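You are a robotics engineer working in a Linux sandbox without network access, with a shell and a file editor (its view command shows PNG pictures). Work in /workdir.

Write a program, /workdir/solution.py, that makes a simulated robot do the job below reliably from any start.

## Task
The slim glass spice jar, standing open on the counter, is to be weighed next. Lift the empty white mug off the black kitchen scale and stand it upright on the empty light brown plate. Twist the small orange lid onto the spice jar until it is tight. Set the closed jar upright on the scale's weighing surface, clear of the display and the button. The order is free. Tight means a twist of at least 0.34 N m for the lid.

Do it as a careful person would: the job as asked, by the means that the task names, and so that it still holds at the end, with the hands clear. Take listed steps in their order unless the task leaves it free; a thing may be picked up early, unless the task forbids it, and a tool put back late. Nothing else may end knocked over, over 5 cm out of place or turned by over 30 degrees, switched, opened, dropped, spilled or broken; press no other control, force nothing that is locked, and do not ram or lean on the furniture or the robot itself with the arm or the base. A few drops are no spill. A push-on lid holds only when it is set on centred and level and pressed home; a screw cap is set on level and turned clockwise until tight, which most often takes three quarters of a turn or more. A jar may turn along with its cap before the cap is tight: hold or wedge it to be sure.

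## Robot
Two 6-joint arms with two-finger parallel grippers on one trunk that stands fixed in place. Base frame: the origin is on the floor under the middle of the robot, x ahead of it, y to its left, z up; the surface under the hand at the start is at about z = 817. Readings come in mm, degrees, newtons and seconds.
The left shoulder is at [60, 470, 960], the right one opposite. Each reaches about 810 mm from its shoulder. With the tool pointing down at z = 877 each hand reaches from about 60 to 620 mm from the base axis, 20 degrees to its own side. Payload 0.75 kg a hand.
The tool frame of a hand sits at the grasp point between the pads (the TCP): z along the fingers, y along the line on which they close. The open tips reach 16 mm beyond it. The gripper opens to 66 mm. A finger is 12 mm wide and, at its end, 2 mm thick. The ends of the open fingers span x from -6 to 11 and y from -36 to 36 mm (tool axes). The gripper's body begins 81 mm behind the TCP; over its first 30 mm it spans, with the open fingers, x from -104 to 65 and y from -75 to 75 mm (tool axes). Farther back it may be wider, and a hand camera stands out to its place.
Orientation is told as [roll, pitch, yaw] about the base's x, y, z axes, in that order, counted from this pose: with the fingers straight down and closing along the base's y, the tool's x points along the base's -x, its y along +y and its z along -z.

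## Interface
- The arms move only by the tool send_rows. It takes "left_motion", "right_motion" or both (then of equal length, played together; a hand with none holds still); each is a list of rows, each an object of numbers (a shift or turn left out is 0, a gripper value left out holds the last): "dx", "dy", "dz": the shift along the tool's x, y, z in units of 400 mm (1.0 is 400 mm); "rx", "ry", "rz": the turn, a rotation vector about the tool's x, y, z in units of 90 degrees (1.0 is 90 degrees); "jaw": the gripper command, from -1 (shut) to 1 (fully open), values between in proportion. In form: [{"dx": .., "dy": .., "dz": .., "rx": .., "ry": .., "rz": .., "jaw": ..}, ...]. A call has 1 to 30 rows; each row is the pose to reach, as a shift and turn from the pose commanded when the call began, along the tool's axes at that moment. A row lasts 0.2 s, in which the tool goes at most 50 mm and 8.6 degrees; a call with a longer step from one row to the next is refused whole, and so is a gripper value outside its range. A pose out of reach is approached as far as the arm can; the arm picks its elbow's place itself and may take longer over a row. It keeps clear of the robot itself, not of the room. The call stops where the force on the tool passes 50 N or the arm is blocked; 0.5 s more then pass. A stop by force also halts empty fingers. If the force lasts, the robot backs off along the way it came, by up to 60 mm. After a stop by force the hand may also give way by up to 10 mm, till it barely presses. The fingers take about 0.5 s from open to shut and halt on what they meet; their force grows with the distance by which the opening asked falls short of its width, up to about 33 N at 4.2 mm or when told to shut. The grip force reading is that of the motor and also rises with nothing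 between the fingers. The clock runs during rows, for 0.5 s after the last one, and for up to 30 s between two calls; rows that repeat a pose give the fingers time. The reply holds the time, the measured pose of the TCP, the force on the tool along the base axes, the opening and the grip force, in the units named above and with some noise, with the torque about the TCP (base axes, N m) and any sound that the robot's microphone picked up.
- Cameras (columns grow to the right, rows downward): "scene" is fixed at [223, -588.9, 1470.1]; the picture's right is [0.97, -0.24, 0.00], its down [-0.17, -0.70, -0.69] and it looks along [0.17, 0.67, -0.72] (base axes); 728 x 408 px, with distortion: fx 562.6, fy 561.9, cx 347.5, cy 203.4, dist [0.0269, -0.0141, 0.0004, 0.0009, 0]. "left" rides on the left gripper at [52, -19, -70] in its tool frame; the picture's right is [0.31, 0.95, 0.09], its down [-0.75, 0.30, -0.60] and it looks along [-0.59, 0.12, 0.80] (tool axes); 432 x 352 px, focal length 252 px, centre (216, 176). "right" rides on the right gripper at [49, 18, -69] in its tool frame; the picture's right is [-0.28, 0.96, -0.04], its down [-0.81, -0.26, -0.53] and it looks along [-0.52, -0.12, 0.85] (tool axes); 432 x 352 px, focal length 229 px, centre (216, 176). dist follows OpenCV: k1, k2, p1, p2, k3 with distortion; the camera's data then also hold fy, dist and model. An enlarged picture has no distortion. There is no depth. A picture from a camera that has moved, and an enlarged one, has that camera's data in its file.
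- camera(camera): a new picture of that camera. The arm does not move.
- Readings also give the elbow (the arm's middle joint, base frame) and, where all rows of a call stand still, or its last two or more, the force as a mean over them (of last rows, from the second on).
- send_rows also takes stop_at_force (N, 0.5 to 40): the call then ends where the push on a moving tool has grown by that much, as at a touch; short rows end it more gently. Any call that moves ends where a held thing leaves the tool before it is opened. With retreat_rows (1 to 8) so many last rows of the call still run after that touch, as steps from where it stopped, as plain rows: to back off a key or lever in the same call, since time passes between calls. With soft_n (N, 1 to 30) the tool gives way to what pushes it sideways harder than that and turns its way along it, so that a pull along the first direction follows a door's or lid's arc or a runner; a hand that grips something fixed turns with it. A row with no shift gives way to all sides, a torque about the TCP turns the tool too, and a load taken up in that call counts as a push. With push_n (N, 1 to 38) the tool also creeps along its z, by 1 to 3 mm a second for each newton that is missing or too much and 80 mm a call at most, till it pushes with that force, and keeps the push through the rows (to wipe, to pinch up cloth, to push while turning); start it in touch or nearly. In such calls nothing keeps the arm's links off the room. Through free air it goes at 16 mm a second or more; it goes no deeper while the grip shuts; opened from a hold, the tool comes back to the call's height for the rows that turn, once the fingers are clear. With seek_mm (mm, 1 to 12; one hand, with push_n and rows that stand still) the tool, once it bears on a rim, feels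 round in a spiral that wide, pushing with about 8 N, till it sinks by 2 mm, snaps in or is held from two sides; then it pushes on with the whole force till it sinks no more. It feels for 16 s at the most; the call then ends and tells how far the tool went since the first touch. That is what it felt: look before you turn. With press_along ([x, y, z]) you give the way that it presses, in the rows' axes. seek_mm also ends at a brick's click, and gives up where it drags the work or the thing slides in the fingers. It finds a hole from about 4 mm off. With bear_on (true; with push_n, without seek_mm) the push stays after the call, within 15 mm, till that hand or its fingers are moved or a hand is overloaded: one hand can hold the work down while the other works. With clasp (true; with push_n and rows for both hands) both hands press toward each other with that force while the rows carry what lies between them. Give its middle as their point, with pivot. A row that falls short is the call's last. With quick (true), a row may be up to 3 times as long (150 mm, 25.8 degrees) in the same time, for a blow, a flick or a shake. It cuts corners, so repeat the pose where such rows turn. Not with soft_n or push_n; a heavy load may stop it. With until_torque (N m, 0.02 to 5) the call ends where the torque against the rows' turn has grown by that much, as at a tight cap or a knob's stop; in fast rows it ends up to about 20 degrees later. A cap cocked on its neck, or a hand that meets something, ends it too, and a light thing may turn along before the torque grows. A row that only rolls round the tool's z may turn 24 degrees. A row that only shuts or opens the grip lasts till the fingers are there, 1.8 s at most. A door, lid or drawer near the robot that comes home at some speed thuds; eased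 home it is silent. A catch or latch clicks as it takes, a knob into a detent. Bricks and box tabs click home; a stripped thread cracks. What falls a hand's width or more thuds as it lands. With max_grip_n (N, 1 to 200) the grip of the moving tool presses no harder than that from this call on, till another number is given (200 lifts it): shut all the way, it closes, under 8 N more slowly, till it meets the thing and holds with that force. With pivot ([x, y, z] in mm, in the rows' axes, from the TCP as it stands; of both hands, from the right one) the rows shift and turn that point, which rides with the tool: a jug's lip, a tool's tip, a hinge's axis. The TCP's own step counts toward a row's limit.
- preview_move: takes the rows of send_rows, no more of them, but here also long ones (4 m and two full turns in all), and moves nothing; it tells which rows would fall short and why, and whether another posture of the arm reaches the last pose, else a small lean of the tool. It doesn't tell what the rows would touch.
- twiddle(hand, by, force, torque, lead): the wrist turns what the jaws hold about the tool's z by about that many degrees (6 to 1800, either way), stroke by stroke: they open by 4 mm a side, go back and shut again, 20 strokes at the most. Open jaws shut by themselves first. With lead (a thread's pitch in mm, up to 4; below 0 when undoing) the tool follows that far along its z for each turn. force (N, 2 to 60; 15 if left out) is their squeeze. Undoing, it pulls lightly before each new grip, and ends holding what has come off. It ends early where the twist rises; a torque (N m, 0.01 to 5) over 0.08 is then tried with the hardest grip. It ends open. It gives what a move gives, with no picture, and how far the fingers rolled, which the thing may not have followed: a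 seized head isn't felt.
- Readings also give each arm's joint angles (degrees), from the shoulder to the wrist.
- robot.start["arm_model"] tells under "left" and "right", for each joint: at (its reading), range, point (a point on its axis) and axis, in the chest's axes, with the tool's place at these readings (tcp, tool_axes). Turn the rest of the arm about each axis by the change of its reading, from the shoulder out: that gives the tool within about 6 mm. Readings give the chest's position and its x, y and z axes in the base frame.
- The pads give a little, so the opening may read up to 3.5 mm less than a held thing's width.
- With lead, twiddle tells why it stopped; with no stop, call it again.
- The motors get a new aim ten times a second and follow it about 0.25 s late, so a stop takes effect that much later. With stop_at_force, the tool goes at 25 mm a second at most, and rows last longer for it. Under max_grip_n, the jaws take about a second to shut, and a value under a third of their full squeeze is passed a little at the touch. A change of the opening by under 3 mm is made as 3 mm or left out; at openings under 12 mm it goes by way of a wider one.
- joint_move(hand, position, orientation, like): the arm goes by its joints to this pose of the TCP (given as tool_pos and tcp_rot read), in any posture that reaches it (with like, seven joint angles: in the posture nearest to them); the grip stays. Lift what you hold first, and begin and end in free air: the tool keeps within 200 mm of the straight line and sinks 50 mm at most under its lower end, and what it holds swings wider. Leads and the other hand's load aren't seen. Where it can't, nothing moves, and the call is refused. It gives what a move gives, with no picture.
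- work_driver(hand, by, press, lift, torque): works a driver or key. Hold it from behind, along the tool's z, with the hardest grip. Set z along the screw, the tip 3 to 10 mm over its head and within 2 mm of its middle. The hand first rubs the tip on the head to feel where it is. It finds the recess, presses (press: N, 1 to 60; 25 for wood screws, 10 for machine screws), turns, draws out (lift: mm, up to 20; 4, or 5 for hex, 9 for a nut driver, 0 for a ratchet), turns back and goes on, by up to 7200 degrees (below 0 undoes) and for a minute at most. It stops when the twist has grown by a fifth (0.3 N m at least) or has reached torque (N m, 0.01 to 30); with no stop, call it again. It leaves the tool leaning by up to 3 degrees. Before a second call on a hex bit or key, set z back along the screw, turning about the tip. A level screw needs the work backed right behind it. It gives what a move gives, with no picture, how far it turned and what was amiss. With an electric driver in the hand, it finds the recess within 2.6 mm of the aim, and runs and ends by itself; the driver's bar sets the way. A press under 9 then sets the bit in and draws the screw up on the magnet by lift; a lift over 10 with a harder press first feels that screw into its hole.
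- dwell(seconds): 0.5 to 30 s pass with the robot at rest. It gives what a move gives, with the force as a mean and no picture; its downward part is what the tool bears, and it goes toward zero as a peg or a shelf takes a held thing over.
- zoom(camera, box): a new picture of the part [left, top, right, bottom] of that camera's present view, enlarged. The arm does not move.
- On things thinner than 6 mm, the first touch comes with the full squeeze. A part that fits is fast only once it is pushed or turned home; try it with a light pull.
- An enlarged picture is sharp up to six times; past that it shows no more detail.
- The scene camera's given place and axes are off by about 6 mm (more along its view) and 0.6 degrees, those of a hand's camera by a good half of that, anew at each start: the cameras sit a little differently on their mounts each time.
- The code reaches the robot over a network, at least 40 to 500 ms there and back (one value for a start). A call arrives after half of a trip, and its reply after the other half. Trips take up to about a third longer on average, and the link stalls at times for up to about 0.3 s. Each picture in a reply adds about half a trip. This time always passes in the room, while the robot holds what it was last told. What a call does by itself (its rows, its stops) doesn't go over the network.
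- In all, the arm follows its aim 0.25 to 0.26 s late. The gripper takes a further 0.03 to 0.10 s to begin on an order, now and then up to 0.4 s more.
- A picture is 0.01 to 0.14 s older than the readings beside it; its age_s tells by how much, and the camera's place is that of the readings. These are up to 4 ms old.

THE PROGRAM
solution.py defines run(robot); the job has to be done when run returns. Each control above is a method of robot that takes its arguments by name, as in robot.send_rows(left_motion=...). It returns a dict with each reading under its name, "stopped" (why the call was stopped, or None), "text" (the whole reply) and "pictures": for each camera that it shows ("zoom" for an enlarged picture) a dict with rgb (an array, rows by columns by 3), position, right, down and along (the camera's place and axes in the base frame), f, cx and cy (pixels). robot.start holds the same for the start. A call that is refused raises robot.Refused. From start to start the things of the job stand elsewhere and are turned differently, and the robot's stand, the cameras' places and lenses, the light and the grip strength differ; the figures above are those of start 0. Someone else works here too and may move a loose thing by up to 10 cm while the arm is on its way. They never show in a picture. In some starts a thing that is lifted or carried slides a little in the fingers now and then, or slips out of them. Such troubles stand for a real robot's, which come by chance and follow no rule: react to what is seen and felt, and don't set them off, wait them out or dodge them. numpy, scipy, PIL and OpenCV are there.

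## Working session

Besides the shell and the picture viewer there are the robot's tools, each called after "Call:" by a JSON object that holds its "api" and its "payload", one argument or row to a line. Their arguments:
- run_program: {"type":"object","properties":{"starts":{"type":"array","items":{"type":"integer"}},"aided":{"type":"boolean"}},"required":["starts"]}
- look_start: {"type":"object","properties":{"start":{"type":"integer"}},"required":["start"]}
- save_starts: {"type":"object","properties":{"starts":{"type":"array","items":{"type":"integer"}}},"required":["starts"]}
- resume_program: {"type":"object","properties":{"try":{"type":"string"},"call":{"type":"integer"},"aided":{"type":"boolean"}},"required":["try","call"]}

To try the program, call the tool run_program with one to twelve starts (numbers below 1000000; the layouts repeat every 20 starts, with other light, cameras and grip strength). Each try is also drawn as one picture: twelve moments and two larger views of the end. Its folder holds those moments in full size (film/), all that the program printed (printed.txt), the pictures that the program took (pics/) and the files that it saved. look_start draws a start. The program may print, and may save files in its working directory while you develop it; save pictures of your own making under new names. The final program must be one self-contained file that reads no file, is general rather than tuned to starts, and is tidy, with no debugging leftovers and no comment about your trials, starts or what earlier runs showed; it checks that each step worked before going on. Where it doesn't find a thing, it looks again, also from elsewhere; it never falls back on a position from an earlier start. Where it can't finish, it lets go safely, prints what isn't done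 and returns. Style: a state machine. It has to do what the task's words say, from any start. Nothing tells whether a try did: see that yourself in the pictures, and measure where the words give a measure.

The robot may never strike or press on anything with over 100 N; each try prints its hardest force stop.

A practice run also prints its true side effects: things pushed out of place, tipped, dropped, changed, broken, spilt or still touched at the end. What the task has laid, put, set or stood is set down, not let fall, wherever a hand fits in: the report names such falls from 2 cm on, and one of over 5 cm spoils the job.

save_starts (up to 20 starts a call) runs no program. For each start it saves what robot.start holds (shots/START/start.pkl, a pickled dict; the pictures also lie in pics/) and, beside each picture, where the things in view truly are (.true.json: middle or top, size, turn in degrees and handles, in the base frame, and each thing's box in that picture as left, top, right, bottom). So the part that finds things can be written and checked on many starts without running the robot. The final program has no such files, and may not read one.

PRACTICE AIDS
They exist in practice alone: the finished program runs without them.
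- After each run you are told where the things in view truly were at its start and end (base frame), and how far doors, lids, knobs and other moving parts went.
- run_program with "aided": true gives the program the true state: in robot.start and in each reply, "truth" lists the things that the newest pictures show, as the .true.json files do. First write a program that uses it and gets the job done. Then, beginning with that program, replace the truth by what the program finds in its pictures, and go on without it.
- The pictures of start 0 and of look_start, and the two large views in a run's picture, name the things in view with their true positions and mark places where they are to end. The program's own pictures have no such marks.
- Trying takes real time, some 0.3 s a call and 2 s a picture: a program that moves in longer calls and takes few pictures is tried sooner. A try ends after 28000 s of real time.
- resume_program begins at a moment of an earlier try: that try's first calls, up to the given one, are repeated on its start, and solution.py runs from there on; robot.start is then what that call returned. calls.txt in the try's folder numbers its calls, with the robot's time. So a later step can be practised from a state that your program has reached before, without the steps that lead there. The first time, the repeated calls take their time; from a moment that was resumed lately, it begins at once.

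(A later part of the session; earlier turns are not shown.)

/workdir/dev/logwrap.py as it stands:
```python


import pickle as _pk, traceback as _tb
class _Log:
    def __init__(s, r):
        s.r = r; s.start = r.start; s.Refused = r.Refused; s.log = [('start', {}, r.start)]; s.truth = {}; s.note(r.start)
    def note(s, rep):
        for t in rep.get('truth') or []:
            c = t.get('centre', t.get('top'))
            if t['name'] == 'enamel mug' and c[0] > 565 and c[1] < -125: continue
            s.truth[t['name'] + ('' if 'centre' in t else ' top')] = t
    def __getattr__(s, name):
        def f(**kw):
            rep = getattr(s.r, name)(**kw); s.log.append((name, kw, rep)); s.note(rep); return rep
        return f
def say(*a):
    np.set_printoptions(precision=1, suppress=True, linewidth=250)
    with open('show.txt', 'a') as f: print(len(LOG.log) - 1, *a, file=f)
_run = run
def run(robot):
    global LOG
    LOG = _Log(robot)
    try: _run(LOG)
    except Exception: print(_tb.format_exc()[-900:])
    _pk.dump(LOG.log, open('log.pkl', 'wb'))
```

```bash
cd /workdir && wc -l dev/p*.py dev/tracer.py dev/logwrap.py && cat dev/build.sh && cat dev/p1_motion.py
```

```text
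  254 dev/p1_motion.py
  177 dev/p2_vision.py
  384 dev/p3_world.py
  492 dev/p4_job.py
   47 dev/tracer.py
   25 dev/logwrap.py
 1379 total
#!/bin/sh
cd /workdir; cat dev/p1_motion.py dev/p2_vision.py dev/p3_world.py dev/p4_job.py dev/tracer.py dev/logwrap.py > solution.py; python3 -m py_compile solution.py
import cv2
import numpy as np
from scipy.linalg import block_diag
from scipy.spatial.transform import Rotation

UP = np.array([0.0, 0.0, 1.0])
TOOL_DOWN = np.diag([-1.0, 1.0, -1.0])
JAW_OPEN = 66.0
TIP = 16.0


class Trouble(Exception):
    """A step did not work out."""


def unit(v):
    return v / (np.linalg.norm(v, axis=-1, keepdims=True) + 1e-12)


def turn(degrees):
    """Rotation matrix of a rotation vector in degrees."""
    return cv2.Rodrigues(np.radians(np.asarray(degrees, float)))[0]


def turn_vector(matrix):
    return Rotation.from_matrix(matrix).as_rotvec(degrees=True)


def swing(a, b):
    """The smallest rotation vector that takes direction a to direction b."""
    axis = np.cross(a, b)
    return unit(axis) * np.degrees(np.arctan2(np.linalg.norm(axis), a @ b))


def level(heading):
    return np.array([np.cos(np.radians(heading)), np.sin(np.radians(heading)), 0.0])


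def heading_of(v):
    return np.degrees(np.arctan2(v[1], v[0]))


def wrap(angle):
    return (angle + 180.0) % 360.0 - 180.0


def attitude(heading, dip=90.0):
    """Tool axes with the fingers pointing along a heading, dipped below level, closing level."""
    z = level(heading) * np.cos(np.radians(dip)) - UP * np.sin(np.radians(dip))
    y = level(heading + 90.0)
    return np.column_stack([np.cross(y, z), y, z])


def orthonormal(matrix):
    u, _, v = np.linalg.svd(matrix)
    return u @ v


class Arm:
    """Moves one arm in true coordinates, allowing for its joints' offsets and friction."""

    JOINTS = [0, 1, 3, 4, 5, 6]

    def __init__(self, link, side):
        self.link, self.side = link, side
        start = link.reading
        model = start["arm_model"][side]
        chest = orthonormal(np.array(start["chest axes"]).T)
        origin = np.array(start["chest position"])
        self.at = np.array(model["at"])[self.JOINTS]
        self.limits = np.array(model["range"])[self.JOINTS]
        self.points = np.array(model["point"])[self.JOINTS] @ chest.T + origin
        self.axes = unit(np.array(model["axis"])[self.JOINTS]) @ chest.T
        self.tcp = chest @ model["tcp"] + origin
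        self.tool_axes = chest @ orthonormal(np.array(model["tool_axes"]).T)
        self.shoulder = self.points[1]
        self.hand_length = np.linalg.norm(self.tcp - self.points[4])
        self.span = 0.98 * sum(np.linalg.norm(self.points[2] - self.points[j]) for j in (1, 4))
        self.errors = np.zeros(12)
        self.aim = self.read_pose()

    def reading(self, name):
        return np.array(self.link.reading[f"{self.side}_{name}"], float)

    @property
    def width(self):
        return float(self.reading("grip_width"))

    def read_pose(self):
        spin = Rotation.from_euler("xyz", self.reading("tcp_rot"), degrees=True).as_matrix()
        return self.reading("tool_pos"), spin @ TOOL_DOWN

    def joints(self):
        return self.solve(*self.read_pose(), self.reading("joint angles")[self.JOINTS])[0]

    def error_terms(self, q):
        """The matrix that gives the joints' errors from their offsets and their sag under the hand's weight."""
        return np.hstack([np.eye(6), -np.diag(self.forward(q)[2][2])])

    def true_joints(self):
        q = self.joints()
        return q + self.error_terms(q) @ self.errors

    def pose(self):
        return self.forward(self.true_joints())[:2]

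    def forward(self, q):
        """TCP position, tool axes and Jacobian (mm and degrees per degree)."""
        spin, shift = np.eye(3), np.zeros(3)
        axes, points = np.empty((6, 3)), np.empty((6, 3))
        for j in range(6):
            axes[j], points[j] = spin @ self.axes[j], spin @ self.points[j] + shift
            spin = spin @ turn(self.axes[j] * (q[j] - self.at[j]))
            shift = points[j] - spin @ self.points[j]
        place = spin @ self.tcp + shift
        jacobian = np.vstack([np.radians(np.cross(axes, place - points)).T, axes.T])
        return place, spin @ self.tool_axes, jacobian

    def solve(self, place, axes, seed):
        """Joint angles near the seed for a pose, and whether the arm can take them."""
        q = np.array(seed, float)
        for _ in range(25):
            p, m, jacobian = self.forward(q)
            error = np.r_[place - p, turn_vector(axes @ m.T)]
            if np.abs(error).max() < 0.01:
                return q, bool(np.all((q > self.limits[:, 0] + 2) & (q < self.limits[:, 1] - 2)))
            step = np.linalg.solve(jacobian.T @ jacobian + 1e-4 * np.eye(6), jacobian.T @ error)
            q += step * min(1.0, 20.0 / np.abs(step).max())
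        return q, False

    def plan(self, place, axes, step):
        """True joint angles along a straight line to a pose, or None if it is out of reach."""
        start = self.true_joints()
        p0, m0, _ = self.forward(start)
        lean = swing(m0[:, 2], axes[:, 2])
        roll = turn_vector((turn(lean) @ m0).T @ axes)[2]
        for roll in (roll, roll - np.copysign(360.0, roll)):
            count = int(max(np.linalg.norm(place - p0) / step, np.hypot(np.linalg.norm(lean), roll) / 6.5)) + 1
            path = [start]
            for f in np.arange(1, count + 1) / count:
                q, reached = self.solve(p0 + f * (place - p0), turn(f * lean) @ m0 @ turn(f * roll * UP), path[-1])
                if not reached:
                    break
                path.append(q)
            else:
                return path
        return None

    def reaches(self, place, axes):
        """Whether the arm can take a pose with its elbow still well bent and its wrist off its stops."""
        wrist = place - self.hand_length * axes[:, 2]
        if np.linalg.norm(wrist - self.shoulder) > self.span:
            return False
        toward = heading_of(wrist - self.shoulder)
        return abs(wrap(heading_of(axes[:, 1]) - 90 - toward)) < 163

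    def nearest(self, place, axes):
        """The place itself, or the next one at its height toward the shoulder that is within reach."""
        wrist = place - self.hand_length * axes[:, 2] - self.shoulder
        excess = np.linalg.norm(wrist[:2]) - np.sqrt(self.span ** 2 - wrist[2] ** 2)
        return place - max(excess, 0.0) * unit(wrist * [1, 1, 0])

    def lead(self):
        """How far the joints' command lies ahead of their readings."""
        q = self.joints()
        place, axes, jacobian = self.forward(q)
        error = np.r_[self.aim[0] - place, turn_vector(self.aim[1] @ axes.T)]
        return np.linalg.solve(jacobian.T @ jacobian + 1e-3 * np.eye(6), jacobian.T @ error)

    def slack(self, q):
        """The leads below and above which the joints begin to move; the shoulder's grows with its load."""
        reach = np.linalg.norm((self.forward(q)[0] - self.shoulder)[:2])
        return (-np.array([0.15, np.clip(0.004 * reach - 0.6, 0.3, 1.6), 0.4, 0.1, 0.25, 0.1]),
                np.array([0.15, 0.35, 0.35, 0.1, 0.1, 0.1]))

    def send(self, poses, width=None, **options):
        """Plays commanded poses, split into rows and calls that the robot takes."""
        fine, last = [], self.aim
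        for place, axes in poses:
            spin = turn_vector(last[1].T @ axes)
            count = int(max(np.linalg.norm(place - last[0]) / 45.0, np.linalg.norm(spin) / 8.2)) + 1
            fine += [(last[0] + (place - last[0]) * k / count, last[1] @ turn(spin * k / count))
                     for k in range(1, count + 1)]
            last = (place, axes)
        for first in range(0, len(fine), 20):
            p0, m0 = self.aim
            rows = []
            for place, axes in fine[first:first + 20]:
                values = np.r_[m0.T @ (place - p0) / 400.0, turn_vector(m0.T @ axes) / 90.0]
                rows.append(dict(zip(("dx", "dy", "dz", "rx", "ry", "rz"), values.tolist())))
                if width is not None:
                    rows[-1]["jaw"] = float(np.clip(2.0 * width / JAW_OPEN - 1.0, -1.0, 1.0))
            reply = self.link.call("send_rows", **{f"{self.side}_motion": rows}, **options)
            self.aim = self.read_pose() if reply["stopped"] else (place, axes)
            if reply["stopped"]:
                return reply["stopped"]
        return None

    def follow(self, path, width=None):
        """Runs along true joint angles, leading each joint the way it moves."""
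        lead, poses = self.lead(), []
        far = np.abs(path[-1] - path[0])[:3].max() > 8.0
        for before, q in zip(path, path[1:]):
            low, high = self.slack(q)
            lead = np.where(q - before > 0.03, np.maximum(lead, high), lead)
            lead = np.where(q - before < -0.03, np.minimum(lead, low), lead)
            if far:
                lead = np.clip(lead, 1.3 * low, 1.6 * high)
            poses.append(self.forward(q - self.error_terms(q - self.errors[:6]) @ self.errors + lead)[:2])
        stopped = self.send(poses, width)
        if stopped:
            raise Trouble(f"the {self.side} arm was stopped: {stopped}")

    def move(self, place, axes=None, within=None, step=30.0, width=None):
        """Goes straight to a pose, then trims till it is there within so many mm."""
        axes = self.pose()[1] if axes is None else axes
        path = self.plan(place, axes, step)
        if path is None:
            raise Trouble(f"the {self.side} arm cannot reach {np.round(place)}")
        self.follow(path, width)
        before = None
        for _ in range(10 if within else 0):
            q = self.true_joints()
            p, m, _ = self.forward(q)
            if np.linalg.norm(p - place) < within and np.linalg.norm(turn_vector(m.T @ axes)) < max(0.8, within):
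                break
            error = path[-1] - q
            stuck = np.zeros(6) if before is None else (np.abs(q - before) < 0.3 * np.abs(error))
            self.follow([q, path[-1] + stuck * np.clip(error, -0.12, 0.12)])
            before = q

    def relax(self):
        """Takes off whatever push the arm exerts, and stays where it is."""
        q = self.joints()
        self.send([self.forward(q + np.mean(self.slack(q), axis=0))[:2]])

    def jaws(self, width, force=200.0):
        return self.send([self.aim], width, max_grip_n=force)


class Link:
    """The line to the robot; keeps the newest readings."""

    def __init__(self, robot):
        self.robot, self.reading = robot, robot.start

    def call(self, name, **arguments):
        try:
            reply = getattr(self.robot, name)(**arguments)
        except self.robot.Refused as refusal:
            raise Trouble(f"{name} was refused: {refusal}") from refusal
        if "left_tool_pos" in reply:
            self.reading = reply
        return reply
```

```bash
cd /workdir && cat dev/p2_vision.py
```

```text
def sample(image, pixels):
    """Bilinear samples of an image; zero outside it."""
    flat = np.clip(pixels.reshape(-1, 2), -9.0, 9999.0).astype(np.float32)
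    rows = -(-len(flat) // 1024)
    values = cv2.remap(image, np.resize(flat, (rows, 1024, 2)), None, cv2.INTER_LINEAR)
    return values.reshape((-1,) + image.shape[2:])[:len(flat)].reshape(pixels.shape[:-1] + image.shape[2:])


class View:
    """One picture with its lens, its camera's place (eye, axes) and the part that nothing hides."""

    def __init__(self, picture):
        self.rgb = np.asarray(picture["rgb"], np.float32) / 255.0
        self.lab = cv2.cvtColor(self.rgb, cv2.COLOR_RGB2Lab)
        self.focal = np.array([picture["f"], picture.get("fy", picture["f"])])
        self.centre = np.array([picture["cx"], picture["cy"]]) - 0.5
        self.distortion = picture.get("dist")
        self.eye = np.array(picture["position"], float)
        self.axes = orthonormal(np.column_stack([picture["right"], picture["down"], picture["along"]]))
        self.free = np.zeros(self.rgb.shape[:2], np.float32)
        self.free[3:-3, 3:-3] = 1.0
        self.slopes, self.fields = {}, {}

    def project(self, points):
        v = (points - self.eye) @ self.axes
        flat = np.clip(v[..., :2] / np.maximum(v[..., 2:], 1e-3), -1.6, 1.6)
        if self.distortion is not None:
            k1, k2, p1, p2, k3 = self.distortion
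            x, y = flat[..., :1], flat[..., 1:]
            r2 = np.minimum(x * x + y * y, 1.0)
            flat = flat * (1 + r2 * (k1 + r2 * (k2 + r2 * k3)) + 2 * p1 * y + 2 * p2 * x) + r2 * [p2, p1]
        return self.centre + self.focal * flat

    def trace(self, points, tangents):
        """Pixels and unit normals of points on an outline."""
        pixels = self.project(points)
        return pixels, unit(self.project(points + tangents) - pixels)[..., ::-1] * [1, -1]

    def zoom_at(self, points):
        """Pixels per mm."""
        return self.focal[0] / np.maximum((points - self.eye) @ self.axes[:, 2], 20.0)

    def hide(self, points, margin=0):
        """Marks the hull of some points as hidden."""
        points = points[(points - self.eye) @ self.axes[:, 2] > 5.0]
        if len(points):
            hull = cv2.convexHull(self.project(points).round().astype(np.int32))
            cv2.fillConvexPoly(self.free, hull, 0.0)
            cv2.polylines(self.free, [hull], True, 0.0, 2 * margin + 1)
            self.fields.clear()

    def slope(self, blur):
        """The colour gradients along columns and rows, scaled to the height of a step."""
        if blur not in self.slopes:
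            soft = cv2.GaussianBlur(self.lab, (0, 0), blur)
            self.slopes[blur] = [cv2.Sobel(soft, -1, *order, scale=np.hypot(blur, 0.9) / 3.2) for order in ((1, 0), (0, 1))]
        return self.slopes[blur]

    def edge_field(self, blur):
        """Per pixel the edge's doubled direction, of length up to 1, and whether the pixel is free."""
        if blur not in self.fields:
            gx, gy = self.slope(blur)
            xx, yy, xy = (gx * gx).sum(2), (gy * gy).sum(2), (gx * gy).sum(2)
            weight = self.free / (xx + yy + EDGE_STEP ** 2)
            self.fields[blur] = np.dstack([(xx - yy) * weight, 2 * xy * weight, self.free])
        return self.fields[blur]

    def edges(self, pixels, normals, reach, blur):
        """How far along each normal the best edge lies, and how clear it is (0 to 1)."""
        steps = np.linspace(-reach, reach, 25)
        line = pixels[:, None] + normals[:, None] * steps[:, None]
        gx, gy = (sample(g, line) for g in self.slope(blur))
        nx, ny = normals[:, None, :1], normals[:, None, 1:]
        across = np.linalg.norm(gx * nx + gy * ny, axis=2)
        along = np.linalg.norm(gx * ny - gy * nx, axis=2)[:, 1:-1]
        left, mid, right = across[:, :-2], across[:, 1:-1], across[:, 2:]
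        clear = np.clip((mid ** 2 - 3 * along ** 2) / (mid ** 2 + EDGE_STEP ** 2), 0, 1) * (mid > left) * (mid >= right)
        pick = np.arange(len(pixels)), (clear * mid ** 0.3 * np.exp(-(steps[1:-1] / reach) ** 2)).argmax(1)
        nudge = 0.5 * (right[pick] - left[pick]) / np.maximum(2 * mid[pick] - left[pick] - right[pick], 1e-6)
        return steps[1:-1][pick[1]] + np.clip(nudge, -0.5, 0.5) * (steps[1] - steps[0]), clear[pick]


EDGE_STEP = 4.0


class Round:
    """The outline of a turned body: arcs (radius, height, "near", "far" or "all") and walls (radius, from, to)."""

    def __init__(self, arcs, walls, step):
        rows = []
        for radius, height, part in arcs:
            for half in {"near": [0], "far": [1], "all": [2, 3], "front": [2], "back": [3]}[part]:
                count = int(np.pi * radius / step)
                rows += [(radius, height, half, t) for t in (np.arange(count) + 0.5) / count * 2 - 1]
        for radius, low, high in walls:
            rows += [(radius, z, 4, t) for z in np.linspace(low, high, int((high - low) / step) + 2) for t in (-1, 1)]
        self.r, self.z, self.kind, self.t = np.array(rows).T
        self.radius, self.middle = self.r.max(), self.z.mean() * UP

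    def outline(self, eyes):
        """Points, tangents and weights of the outline as seen from places in the body's axes."""
        away = np.linalg.norm(eyes[:, :2], axis=1)[:, None] + 1e-6
        edge = np.where((self.kind == 2) | (self.kind == 3), np.pi / 2, np.arccos(np.minimum(self.r / away, 1.0)))
        far, wall = self.kind % 2 == 1, self.kind == 4
        span = np.where(far, np.pi - edge, edge)
        angle = np.arctan2(eyes[:, 1:2], eyes[:, :1]) + np.pi * far + self.t * span
        cos, sin = np.cos(angle), np.sin(angle)
        points = np.stack([self.r * cos, self.r * sin, np.broadcast_to(self.z, cos.shape)], -1)
        tangents = np.stack([-sin * ~wall, cos * ~wall, np.broadcast_to(self.t * wall, cos.shape)], -1)
        weights = np.where(wall, np.sin(edge) * away / np.hypot(away, eyes[:, 2:] - self.z), span * 2 / np.pi)
        return points, tangents, weights


class Drawn:
    """An outline made of fixed lines."""

    def __init__(self, lines, step):
        points, tangents = [], []
        for line in lines:
            line = np.array(line, float)
            run = np.r_[0, np.cumsum(np.linalg.norm(np.diff(line, axis=0), axis=1))]
            count = int(run[-1] / step) + 1
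            at = (np.arange(count) + 0.5) / count * run[-1]
            here, ahead = (np.column_stack([np.interp(s, run, c) for c in line.T]) for s in (at, at + 0.01))
            points.append(here)
            tangents.append(unit(ahead - here))
        self.points, self.tangents = np.vstack(points), np.vstack(tangents)
        self.middle = self.points[:, 2].mean() * UP
        self.radius = np.linalg.norm(self.points - self.middle, axis=1).mean()

    def outline(self, eyes):
        return self.points[None], self.tangents[None], np.ones((len(eyes), len(self.points)))


class Sighting:
    """An outline fitted to the edges in a view. It may shift, and turn about its own axes by `play` degrees."""

    def __init__(self, view, shape, foot, axes, play=(0, 0, 0), rise=10.0, reach=4.0):
        self.view, self.shape, self.axes = view, shape, axes
        self.middle = foot + axes @ shape.middle
        zoom = view.zoom_at(self.middle)
        self.grain = max(0.6, 0.45 * zoom)
        prior = np.diag(1.0 / np.r_[50.0, 50.0, rise, np.maximum(play, 1e-3)] ** 2)
        moved = np.zeros(6)
        widest = max(3.0, reach * zoom)
        for width in np.r_[np.geomspace(widest, 3 * self.grain, 5), 3 * self.grain]:
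            self.measure(width)
            step = np.zeros(6)
            for _ in range(4):
                miss = self.gaps - self.jacobian @ step
                trust = self.weights * self.clear / (1 + (3 * miss / width) ** 2) ** 2 * (3 / width) ** 2 / 4
                self.information = self.jacobian.T @ (self.jacobian * trust[:, None])
                step = np.linalg.solve(self.information + prior, self.jacobian.T @ (trust * self.gaps) - prior @ moved)
            moved += step
            self.middle, self.axes = self.middle + step[:3], self.axes @ turn(step[3:])
        self.measure(3 * self.grain)
        self.hits = self.clear * np.exp(-0.5 * (self.gaps / self.grain) ** 2)
        self.quality = self.hits @ self.weights / (self.weights.sum() + 1e-6)
        self.merit = self.quality * self.shown ** 0.3

    @property
    def foot(self):
        return self.middle - self.axes @ self.shape.middle

    def measure(self, width):
        view = self.view
        points, tangents, weights = (a[0] for a in self.shape.outline(((view.eye - self.foot) @ self.axes)[None]))
        points = self.foot + points @ self.axes.T
        self.pixels, normals = view.trace(points, tangents @ self.axes.T)
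        self.weights = weights * (sample(view.free, self.pixels) > 0.9)
        self.shown = self.weights.sum() / weights.sum()
        self.gaps, self.clear = view.edges(self.pixels, normals, width, 0.6 if width < 5 else 1.2)
        motions = list(np.eye(3)) + [np.cross(np.radians(a), points - self.middle) for a in self.axes.T]
        self.jacobian = np.column_stack([((view.project(points + 0.1 * m) - self.pixels) * normals).sum(1) / 0.1
                                         for m in motions])
```

```bash
cd /workdir && cat dev/p3_world.py
```

```text
def rounded_box(length, width, corner, height):
    angles = np.radians([90 * k + a for k in range(4) for a in range(0, 91, 15)] + [0])
    signs = np.array([s for s in ((1, 1), (-1, 1), (-1, -1), (1, -1)) for _ in range(7)] + [(1, 1)])
    flat = signs * (np.array([length, width]) / 2 - corner) + corner * np.c_[np.cos(angles), np.sin(angles)]
    return np.c_[flat, np.full(len(flat), height)]


def cylinder(radius, heights):
    return np.array([radius * level(a) + z * UP for z in heights for a in range(0, 360, 20)])


def finger_parts(side, width):
    """Corners of a finger and of its root, in the tool's axes."""
    parts = (((TIP, -1, 9, 0, 2), (-50, -25, 27, 6, 26), (-20, -14, 15, 3, 22)), ((-40, -30, 26, 4, 60), (-55, -30, 30, 4, 60)))
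    return [np.array([(x, side * (width / 2 + y), z) for z, x0, x1, *ys in part for x in (x0, x1) for y in ys], float)
            for part in parts]


SCALE_TOP, PLATE_FLOOR = 18.0, 8.5
MUG_RADIUS, MUG_HEIGHT = 43.0, 80.0
JAR_RADIUS, JAR_HEIGHT = 21.5, 100.0
LID_RADIUS, LID_HEIGHT = 19.5, 18.0

SHAPES = {
    "mug": Round([(41.6, 79.2, "all"), (43.2, 77.4, "near"), (40.5, 4.0, "near")], [(40.8, 8, 72)], 7.0),
    "jar": Round([(16.7, 99.3, "far"), (14.3, 99.5, "front"), (19.8, 71.7, "near"), (21.5, 57.3, "near"),
                  (21.8, 9.8, "near")], [(21.8, 10, 54), (21.3, 59, 73), (17.2, 90, 97)], 3.5),
    "lid": Round([(18.4, 17.4, "all"), (19.4, 0.3, "near")], [(19.3, 3, 14)], 2.5),
    "plate": Round([(94.0, 22.4, "all")], [], 8.0),
    "scale": Drawn([rounded_box(220, 170, 19, 16.5), rounded_box(24, 60, 0.1, 18) - [86, 0, 0]], 8.0),
}
LABEL, BODY = [(21.6, 57.3, "near"), (21.8, 9.8, "near")], [(21.8, 10, 54), (21.3, 59, 73)]
JAR_SHAPES = {
    ("open", "above"): SHAPES["jar"],
    ("open", "beside"): Round(LABEL + [(16.5, 99.3, "near"), (20.0, 0.5, "near")], BODY + [(17.0, 86, 97)], 3.5),
    ("closed", "above"): Round(LABEL + [(18.4, 102.6, "all"), (19.4, 85.5, "near")], BODY + [(19.3, 88, 99)], 3.5),
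    ("closed", "beside"): Round(LABEL + [(19.0, 102.2, "near"), (19.4, 85.5, "near"), (20.0, 0.5, "near")],
                                BODY + [(19.3, 88, 99)], 3.5),
}
OPEN_FINGERS = Drawn([np.array(line) * [1, side, 1] for side in (1, -1) for line in (
    [(0, 33, 16), (8.4, 33, 16)], [(-1.1, 33.1, 15), (-7.7, 34.9, -3)], [(9.2, 34.6, 15), (12.1, 44.9, -3)])], 1.5)
GRID = {"mug": 5.0, "jar": 3.0, "lid": 3.0, "plate": 7.0, "scale": 8.0}
GOOD = {"mug": 0.48, "jar": 0.41, "lid": 0.55, "plate": 0.45, "scale": 0.47}


def sweep(view, shape, feet, axes, step):
    """How well the outline suits the picture's edges at each of many places."""
    scores = np.zeros(len(feet))
    blurs = 2.0 ** np.clip(np.round(np.log2(0.45 * step * view.zoom_at(feet + axes @ shape.middle))), 0, 2)
    for blur in np.unique(blurs):
        chosen = np.flatnonzero(blurs == blur)
        for part in np.array_split(chosen, len(chosen) // 2000 + 1):
            points, tangents, weights = shape.outline((view.eye - feet[part]) @ axes)
            pixels, normals = view.trace(feet[part, None] + points @ axes.T, tangents @ axes.T)
            field = sample(view.edge_field(blur), pixels)
            nx, ny = normals[..., 0], normals[..., 1]
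            match = ((field[..., 0] * (nx * nx - ny * ny) + field[..., 1] * 2 * nx * ny) * weights).sum(1)
            scores[part] = match / ((field[..., 2] + 0.3) * weights).sum(1)
    return scores


def warmth(seen, rings, middle, spread):
    """Red minus blue as a share of the brightness, on arcs (radius, height) of a fitted thing; 0 degrees faces the camera."""
    view = seen.view
    facing = heading_of((view.eye - seen.foot) @ seen.axes) + middle
    patch = np.array([r * level(facing + a) + z * UP for r, z in rings for a in np.linspace(-spread, spread, 12)])
    pixels = view.project(seen.foot + patch @ seen.axes.T)
    colours = sample(view.rgb, pixels)[sample(view.free, pixels) > 0.9]
    return (colours[:, 0] - colours[:, 2]) / (colours.sum(1) + 0.02)


def colour_suits(name, seen):
    """Tells the white mug from coloured ones, and the orange lid from the jar's neck."""
    if name == "mug":
        outside, inside = warmth(seen, ((41, 25), (41, 45), (41, 62)), 0, 60), warmth(seen, ((39, 60), (39, 70)), 180, 70)
        return not len(outside) or not len(inside) or abs(np.median(outside) - np.median(inside)) < 0.13
    if name == "lid":
        tones = warmth(seen, ((7, 18), (14, 18), (19, 12), (19, 6)), 0, 80)
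        return len(tones) > 0 and np.percentile(tones, 80) > 0.25
    return True


class Spot:
    """Where a thing stood for a while."""

    def __init__(self, index, lift, yaw):
        self.index, self.lift, self.yaw = index, lift, yaw


class World:
    """Finds the things, and estimates their places together with the errors of the cameras and the joints."""

    def __init__(self, link, arms):
        self.link, self.arms = link, arms
        self.values, self.priors, self.spreads = np.zeros(0), np.zeros(0), np.zeros(0)
        self.covariance = np.zeros((0, 0))
        self.height = self.unknown([820.0], [12.0])
        self.sizes = {name: self.unknown([1.0], [0.012]) for name in SHAPES}
        self.mounts = {"scene": self.unknown(np.zeros(6), [4, 4, 10, 0.5, 0.5, 0.5])}
        self.offsets, self.brackets = {}, {}
        self.scene = View(link.reading["pictures"]["scene"])
        for side, arm in arms.items():
            self.mounts[side] = self.unknown(np.zeros(6), [2, 2, 4, 0.3, 0.3, 0.3])
            self.offsets[side] = self.unknown(np.zeros(12), OFFSET_SPREAD + SAG_SPREAD)
            view, (place, axes) = View(link.reading["pictures"][side]), arm.read_pose()
            self.brackets[side] = (view.eye - place) @ axes, axes.T @ view.axes
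        self.spots, self.records = {}, []
        self.away, self.jar_state = set(), "open"

    def unknown(self, values, spreads):
        """Adds numbers to estimate, and gives their indices."""
        first = len(self.values)
        self.values, self.priors = np.r_[self.values, values], np.r_[self.priors, values]
        self.spreads = np.r_[self.spreads, spreads]
        self.covariance = block_diag(self.covariance, np.diag(np.square(spreads)))
        return np.arange(first, len(self.values))

    @property
    def counter(self):
        return self.values[self.height][0]

    def size(self, name):
        return self.values[self.sizes[name]][0]

    def foot(self, name):
        spot = self.spots[name]
        return np.r_[self.values[spot.index], self.counter + spot.lift]

    def expect(self, name, foot, spread=200.0):
        """Begins a new spot for a thing."""
        self.away.discard(name)
        self.spots[name] = Spot(self.unknown(foot[:2], [spread, spread]), self.lift_at(name, foot[None])[0], 0.0)
        return self.spots[name]

    def shape(self, name, view):
        if name == "jar":
            return JAR_SHAPES[self.jar_state, "above" if view.eye[2] > self.counter + 140 else "beside"]
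        return SHAPES[name]

    def stance(self, camera, view):
        """What the readings tell of a picture: the camera, its place and the joints of its arm."""
        joints = terms = None
        if camera in self.arms:
            arm, (offset, spin) = self.arms[camera], self.brackets[camera]
            tool = view.axes @ spin.T
            joints = arm.solve(view.eye - tool @ offset, tool, arm.joints())[0]
            terms = arm.error_terms(joints)
        return camera, view.eye, view.axes, joints, terms

    def camera_pose(self, stance):
        """A camera's true place and axes, and those of what carries it."""
        camera, eye, axes, joints, terms = stance
        carrier = (None, None, None)
        if joints is not None:
            arm = self.arms[camera]
            place, tool, jacobian = arm.forward(joints + terms @ self.values[self.offsets[camera]])
            carrier, (offset, spin) = (place, tool, jacobian @ terms), self.brackets[camera]
            eye, axes = place + tool @ offset, tool @ spin
        mount = self.values[self.mounts[camera]]
        return eye + axes @ mount[:3], axes @ turn(mount[3:]), carrier

    def in_camera(self, camera, pose, point, on_tool=False):
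        """A point in a camera's axes, and how that changes with the unknowns."""
        eye, axes, (place, _, jacobian) = pose
        slopes = np.zeros((3, len(self.values)))
        slopes[:, self.mounts[camera]] = np.c_[axes, np.cross(np.radians(axes.T), point - eye).T]
        if jacobian is not None and not on_tool:
            slopes[:, self.offsets[camera]] = jacobian[:3] + np.cross(np.radians(jacobian[3:].T), point - place).T
        return (point - eye) @ axes, -axes.T @ slopes

    def mismatch(self, camera, pose, note):
        """How far a noted sighting is from the estimate, and how that changes with the unknowns."""
        name, spot, middle, seen, _ = note
        if spot is None:
            expected, slopes = self.in_camera(camera, pose, pose[2][0] + pose[2][1] @ middle, on_tool=True)
            return expected - seen, slopes
        point = np.r_[self.values[spot.index], self.counter + spot.lift] + middle * self.size(name)
        expected, slopes = self.in_camera(camera, pose, point)
        slopes[:, np.r_[spot.index, self.height]] = pose[1].T
        slopes[:, self.sizes[name][0]] = middle @ pose[1] - seen
        return expected - seen * self.size(name), slopes

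    def adjust(self):
        """Solves for the unknowns that best explain all sightings so far."""
        for _ in range(6):
            information = np.diag(self.spreads ** -2.0)
            pull = (self.priors - self.values) / self.spreads ** 2
            for stance, notes in self.records:
                pose = self.camera_pose(stance)
                for note in notes:
                    miss, slopes = self.mismatch(stance[0], pose, note)
                    weight = note[4] / np.sqrt(1 + miss @ note[4] @ miss / 6)
                    information += slopes.T @ weight @ slopes
                    pull -= slopes.T @ weight @ miss
            self.covariance = np.linalg.inv(information)
            step = self.covariance @ pull
            self.values += step
            if np.abs(step).max() < 0.5:
                break
        for side, arm in self.arms.items():
            arm.errors = self.values[self.offsets[side]]

    @staticmethod
    def note(name, spot, seen, sway):
        """A sighting as a point in the camera's axes with its weight; `sway` is the camera's unsteadiness in degrees."""
        view = seen.view
        ray = (seen.middle - view.eye) @ view.axes
        distance = np.linalg.norm(ray)
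        blur = np.hypot(0.25, 0.25 / view.zoom_at(seen.middle))
        spread = view.axes.T @ np.linalg.inv(seen.information[:3, :3] + 1e-4 * np.eye(3)) @ view.axes
        spread += np.eye(3) * (0.4 ** 2 + blur ** 2 + np.radians(sway * distance) ** 2)
        spread += np.outer(ray, ray) * ((blur / seen.shape.radius) ** 2 + 0.003 ** 2) / seen.shown ** 2
        return name, spot, seen.shape.middle, ray, np.linalg.inv(spread)

    def doubt(self, view, point):
        """The covariance with which a view places a point."""
        slopes = view.axes @ self.in_camera(view.stance[0], self.camera_pose(view.stance), point)[1]
        slopes[2, self.height] = 1.0
        return slopes @ self.covariance @ slopes.T

    def picture(self, camera, box=None):
        """A new view, with its camera's place corrected and the robot's own parts masked."""
        if box is None:
            view = View(self.link.call("camera", camera=camera)["pictures"][camera])
        else:
            view = View(self.link.call("zoom", camera=camera, box=box)["pictures"]["zoom"])
        view.stance = self.stance(camera, view)
        view.eye, view.axes, view.carrier = self.camera_pose(view.stance)
        self.records.append((view.stance, []))
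        if camera in self.arms and self.arms[camera].width > JAW_OPEN - 0.5:
            self.sight_fingers(view)
        for side, arm in self.arms.items():
            place, axes = arm.pose()
            for part in finger_parts(1, arm.width) + finger_parts(-1, arm.width):
                view.hide(place + part @ axes.T, 3 if side == camera else 1)
            if side != camera:
                for part in HAND_PARTS:
                    view.hide(place + part @ axes.T)
                chain = [place - 100 * axes[:, 2], place - 200 * axes[:, 2], arm.reading("elbow") + 30 * UP, arm.shoulder]
                for a, b in zip(chain, chain[1:]):
                    view.hide((np.linspace(a, b, 6)[:, None] + 32 * np.vstack([view.axes.T, -view.axes.T])).reshape(-1, 3))
        return view

    def sight_fingers(self, view):
        """Learns how a hand's camera sits from where it shows the open fingers."""
        place, axes, _ = view.carrier
        mount = self.mounts[view.stance[0]][:3]
        spans = np.ceil(3 * np.sqrt(np.diag(self.covariance)[mount]) / [1, 1, 3])
        shifts = np.stack(np.meshgrid(*(np.arange(-n, n + 1) for n in spans)), -1).reshape(-1, 3) * [1, 1, 3]
        places = place + shifts @ view.axes.T
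        seen = Sighting(view, OPEN_FINGERS, places[sweep(view, OPEN_FINGERS, places, axes, 1.5).argmax()], axes, reach=2.0)
        if seen.quality > 0.78:
            self.learn(view, self.note("fingers", None, seen, 0.0))

    def learn(self, view, note):
        self.records[-1][1].append(note)
        self.adjust()
        view.eye, view.axes, view.carrier = self.camera_pose(view.stance)

    def look(self, camera, wanted=(), box=None):
        """Takes a picture and gives the sightings in it; wanted things are also searched for farther off."""
        view, sightings = self.picture(camera, box), {}
        for name in ("mug", "plate", "scale", "lid", "jar"):
            if name not in self.away:
                radius = 0.0 if name not in wanted else 130.0 if name in self.spots else 450.0
                seen = self.sight(view, name, radius)
                if seen:
                    sightings[name] = seen
                if seen and name == "mug":
                    view.hide(seen.foot + cylinder(MUG_RADIUS + 2, (0, MUG_HEIGHT)))
        return sightings

    def look_closely(self, around, radius, wanted=()):
        """Looks at a place through the scene camera, enlarged."""
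        box = self.scene_box(around, radius)
        return self.look("scene", wanted, box) if box else {}

    def scene_box(self, around, radius):
        pixel, half = self.scene.project(around), radius * self.scene.zoom_at(around)
        size = np.array(self.scene.free.shape[::-1])
        low, high = np.clip(pixel - half, 0, size), np.clip(pixel + half, 0, size)
        return np.r_[low, high].astype(int).tolist() if np.all(high - low > 0.7 * half) else None

    def sight_held(self, view, name, foot, axes, leeway=12.0, play=8.0):
        """A sighting of a thing that hangs about at a given pose, or None."""
        shape, step = self.shape(name, view), GRID[name]
        ticks = np.arange(-int(leeway / step), int(leeway / step) + 1) * step
        feet = foot + np.stack(np.meshgrid(ticks, ticks, ticks), -1).reshape(-1, 3)
        starts = [foot, *feet[np.argsort(-sweep(view, shape, feet, axes, step))[:4]]]
        found = [Sighting(view, shape, f, axes, (play, play, 0), 30.0, 1.2 * step) for f in starts]
        self.last = found
        seen = max((s for s in found if s.shown > 0.25 and colour_suits(name, s)), key=lambda s: s.merit, default=None)
        return seen if seen and seen.quality > GOOD[name] - 0.05 else None

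    def lift_at(self, name, places):
        """How high over the counter a thing stands at some places."""
        lift = np.zeros(len(places))
        if name in ("plate", "scale"):
            return lift
        if "plate" in self.spots:
            lift[np.linalg.norm(places[:, :2] - self.foot("plate")[:2], axis=1) < 80] = PLATE_FLOOR
        if "scale" in self.spots:
            lift[self.off_scale(places) < 0] = SCALE_TOP
        elif name == "mug":
            lift[:] = SCALE_TOP
        return lift

    def off_scale(self, places):
        """The distance of places from the scale's edge; below zero on the scale."""
        local = (places[..., :2] - self.foot("scale")[:2]) @ turn(self.spots["scale"].yaw * UP)[:2, :2]
        over = np.abs(local) - [110.0, 85.0]
        return np.linalg.norm(np.maximum(over, 0), axis=-1) + np.minimum(over.max(-1), 0)

    def search(self, view, name, around, radius, yaws):
        """The best sighting of a thing within a radius of a place, or None."""
        shape, step = self.shape(name, view), GRID[name]
        ticks = np.arange(-int(radius / step), int(radius / step) + 1) * step
        places = np.stack(np.meshgrid(ticks, ticks), -1).reshape(-1, 2)
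        places = places[np.linalg.norm(places, axis=1) <= radius] + around[:2]
        feet = np.c_[places, self.counter + self.lift_at(name, places)]
        rise = np.sqrt(self.doubt(view, around)[2, 2] + 9.0)
        layer = step * (view.eye[2] - self.counter) / shape.radius
        layers = int(2 * rise / layer + 0.5)
        feet = np.vstack([feet + k * layer * UP for k in range(-layers, layers + 1)])
        half = np.array(view.free.shape[::-1]) / 2
        margin = 0.3 * shape.radius * view.zoom_at(feet + shape.middle)[:, None]
        feet = feet[np.all(np.abs(view.project(feet + shape.middle) - half) < half + np.minimum(margin, 40), axis=1)]
        if not len(feet):
            return None
        scores = np.array([sweep(view, shape, feet, turn(yaw * UP), step) for yaw in yaws])
        best, rays = scores.max(0), unit(feet + shape.middle - view.eye)
        found = []
        for _ in range(6):
            k = best.argmax()
            if best[k] < 0.15:
                break
            yaw = yaws[scores[:, k].argmax()]
            for flip in (0, 180) if name == "scale" else (0,):
                seen = Sighting(view, shape, feet[k], turn((yaw + flip) * UP), (0, 0, 10 * (name == "scale")), rise, 1.2 * step)
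                if seen.shown > 0.45 and colour_suits(name, seen):
                    found.append(seen)
            best[np.linalg.norm(rays - rays[k], axis=1) * np.linalg.norm(feet[k] - view.eye) < 1.5 * step] = 0
        seen = max(found, key=lambda s: s.merit, default=None)
        self.last = found
        return seen if seen and seen.merit > GOOD[name] else None

    def sight(self, view, name, radius=0.0):
        """Looks for a thing where it is expected, then within a radius, and learns from what is seen."""
        spot, seen = self.spots.get(name), None
        around = self.foot(name) if spot else np.r_[WORK_MIDDLE, self.counter]
        turns = name == "scale"
        if spot:
            near = 8.0 + 3.0 * np.sqrt(np.trace(self.doubt(view, around)))
            seen = self.search(view, name, around, min(near, 120.0), spot.yaw + np.array([-6, 0, 6] if turns else [0]))
        if radius and not seen:
            seen = self.search(view, name, around, radius, np.arange(0, 180, 6) if turns else [0])
        if not seen:
            return None
        camera = view.stance[0]
        sway = 0.02 if camera == "scene" else 0.2
        if spot:
            note = self.note(name, spot, seen, sway)
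            miss, slopes = self.mismatch(camera, self.camera_pose(view.stance), note)
            if miss @ np.linalg.solve(slopes @ self.covariance @ slopes.T + np.linalg.inv(note[4]), miss) > 25:
                spot = None
        if not spot:
            spot = self.expect(name, seen.foot)
        local = (seen.middle - view.eye) @ view.axes, view.axes.T @ seen.axes
        self.learn(view, self.note(name, spot, seen, sway))
        seen.middle, seen.axes = view.eye + view.axes @ local[0], view.axes @ local[1]
        spot.yaw = heading_of(seen.axes[:, 0])
        return seen


def box_corners(xs, ys, zs):
    return np.array([(x, y, z) for x in xs for y in ys for z in zs], float)


OFFSET_SPREAD = [1.5, 0.6, 0.6, 3.0, 1.5, 3.0]
SAG_SPREAD = [0.01, 0.04, 0.08, 0.2, 0.25, 0.01]
WORK_MIDDLE = (440.0, 20.0)
HAND_PARTS = [box_corners((-25, 25), (-77, 77), (-70, -97)), box_corners((-115, 66), (-25, 25), (-80, -135))]
```

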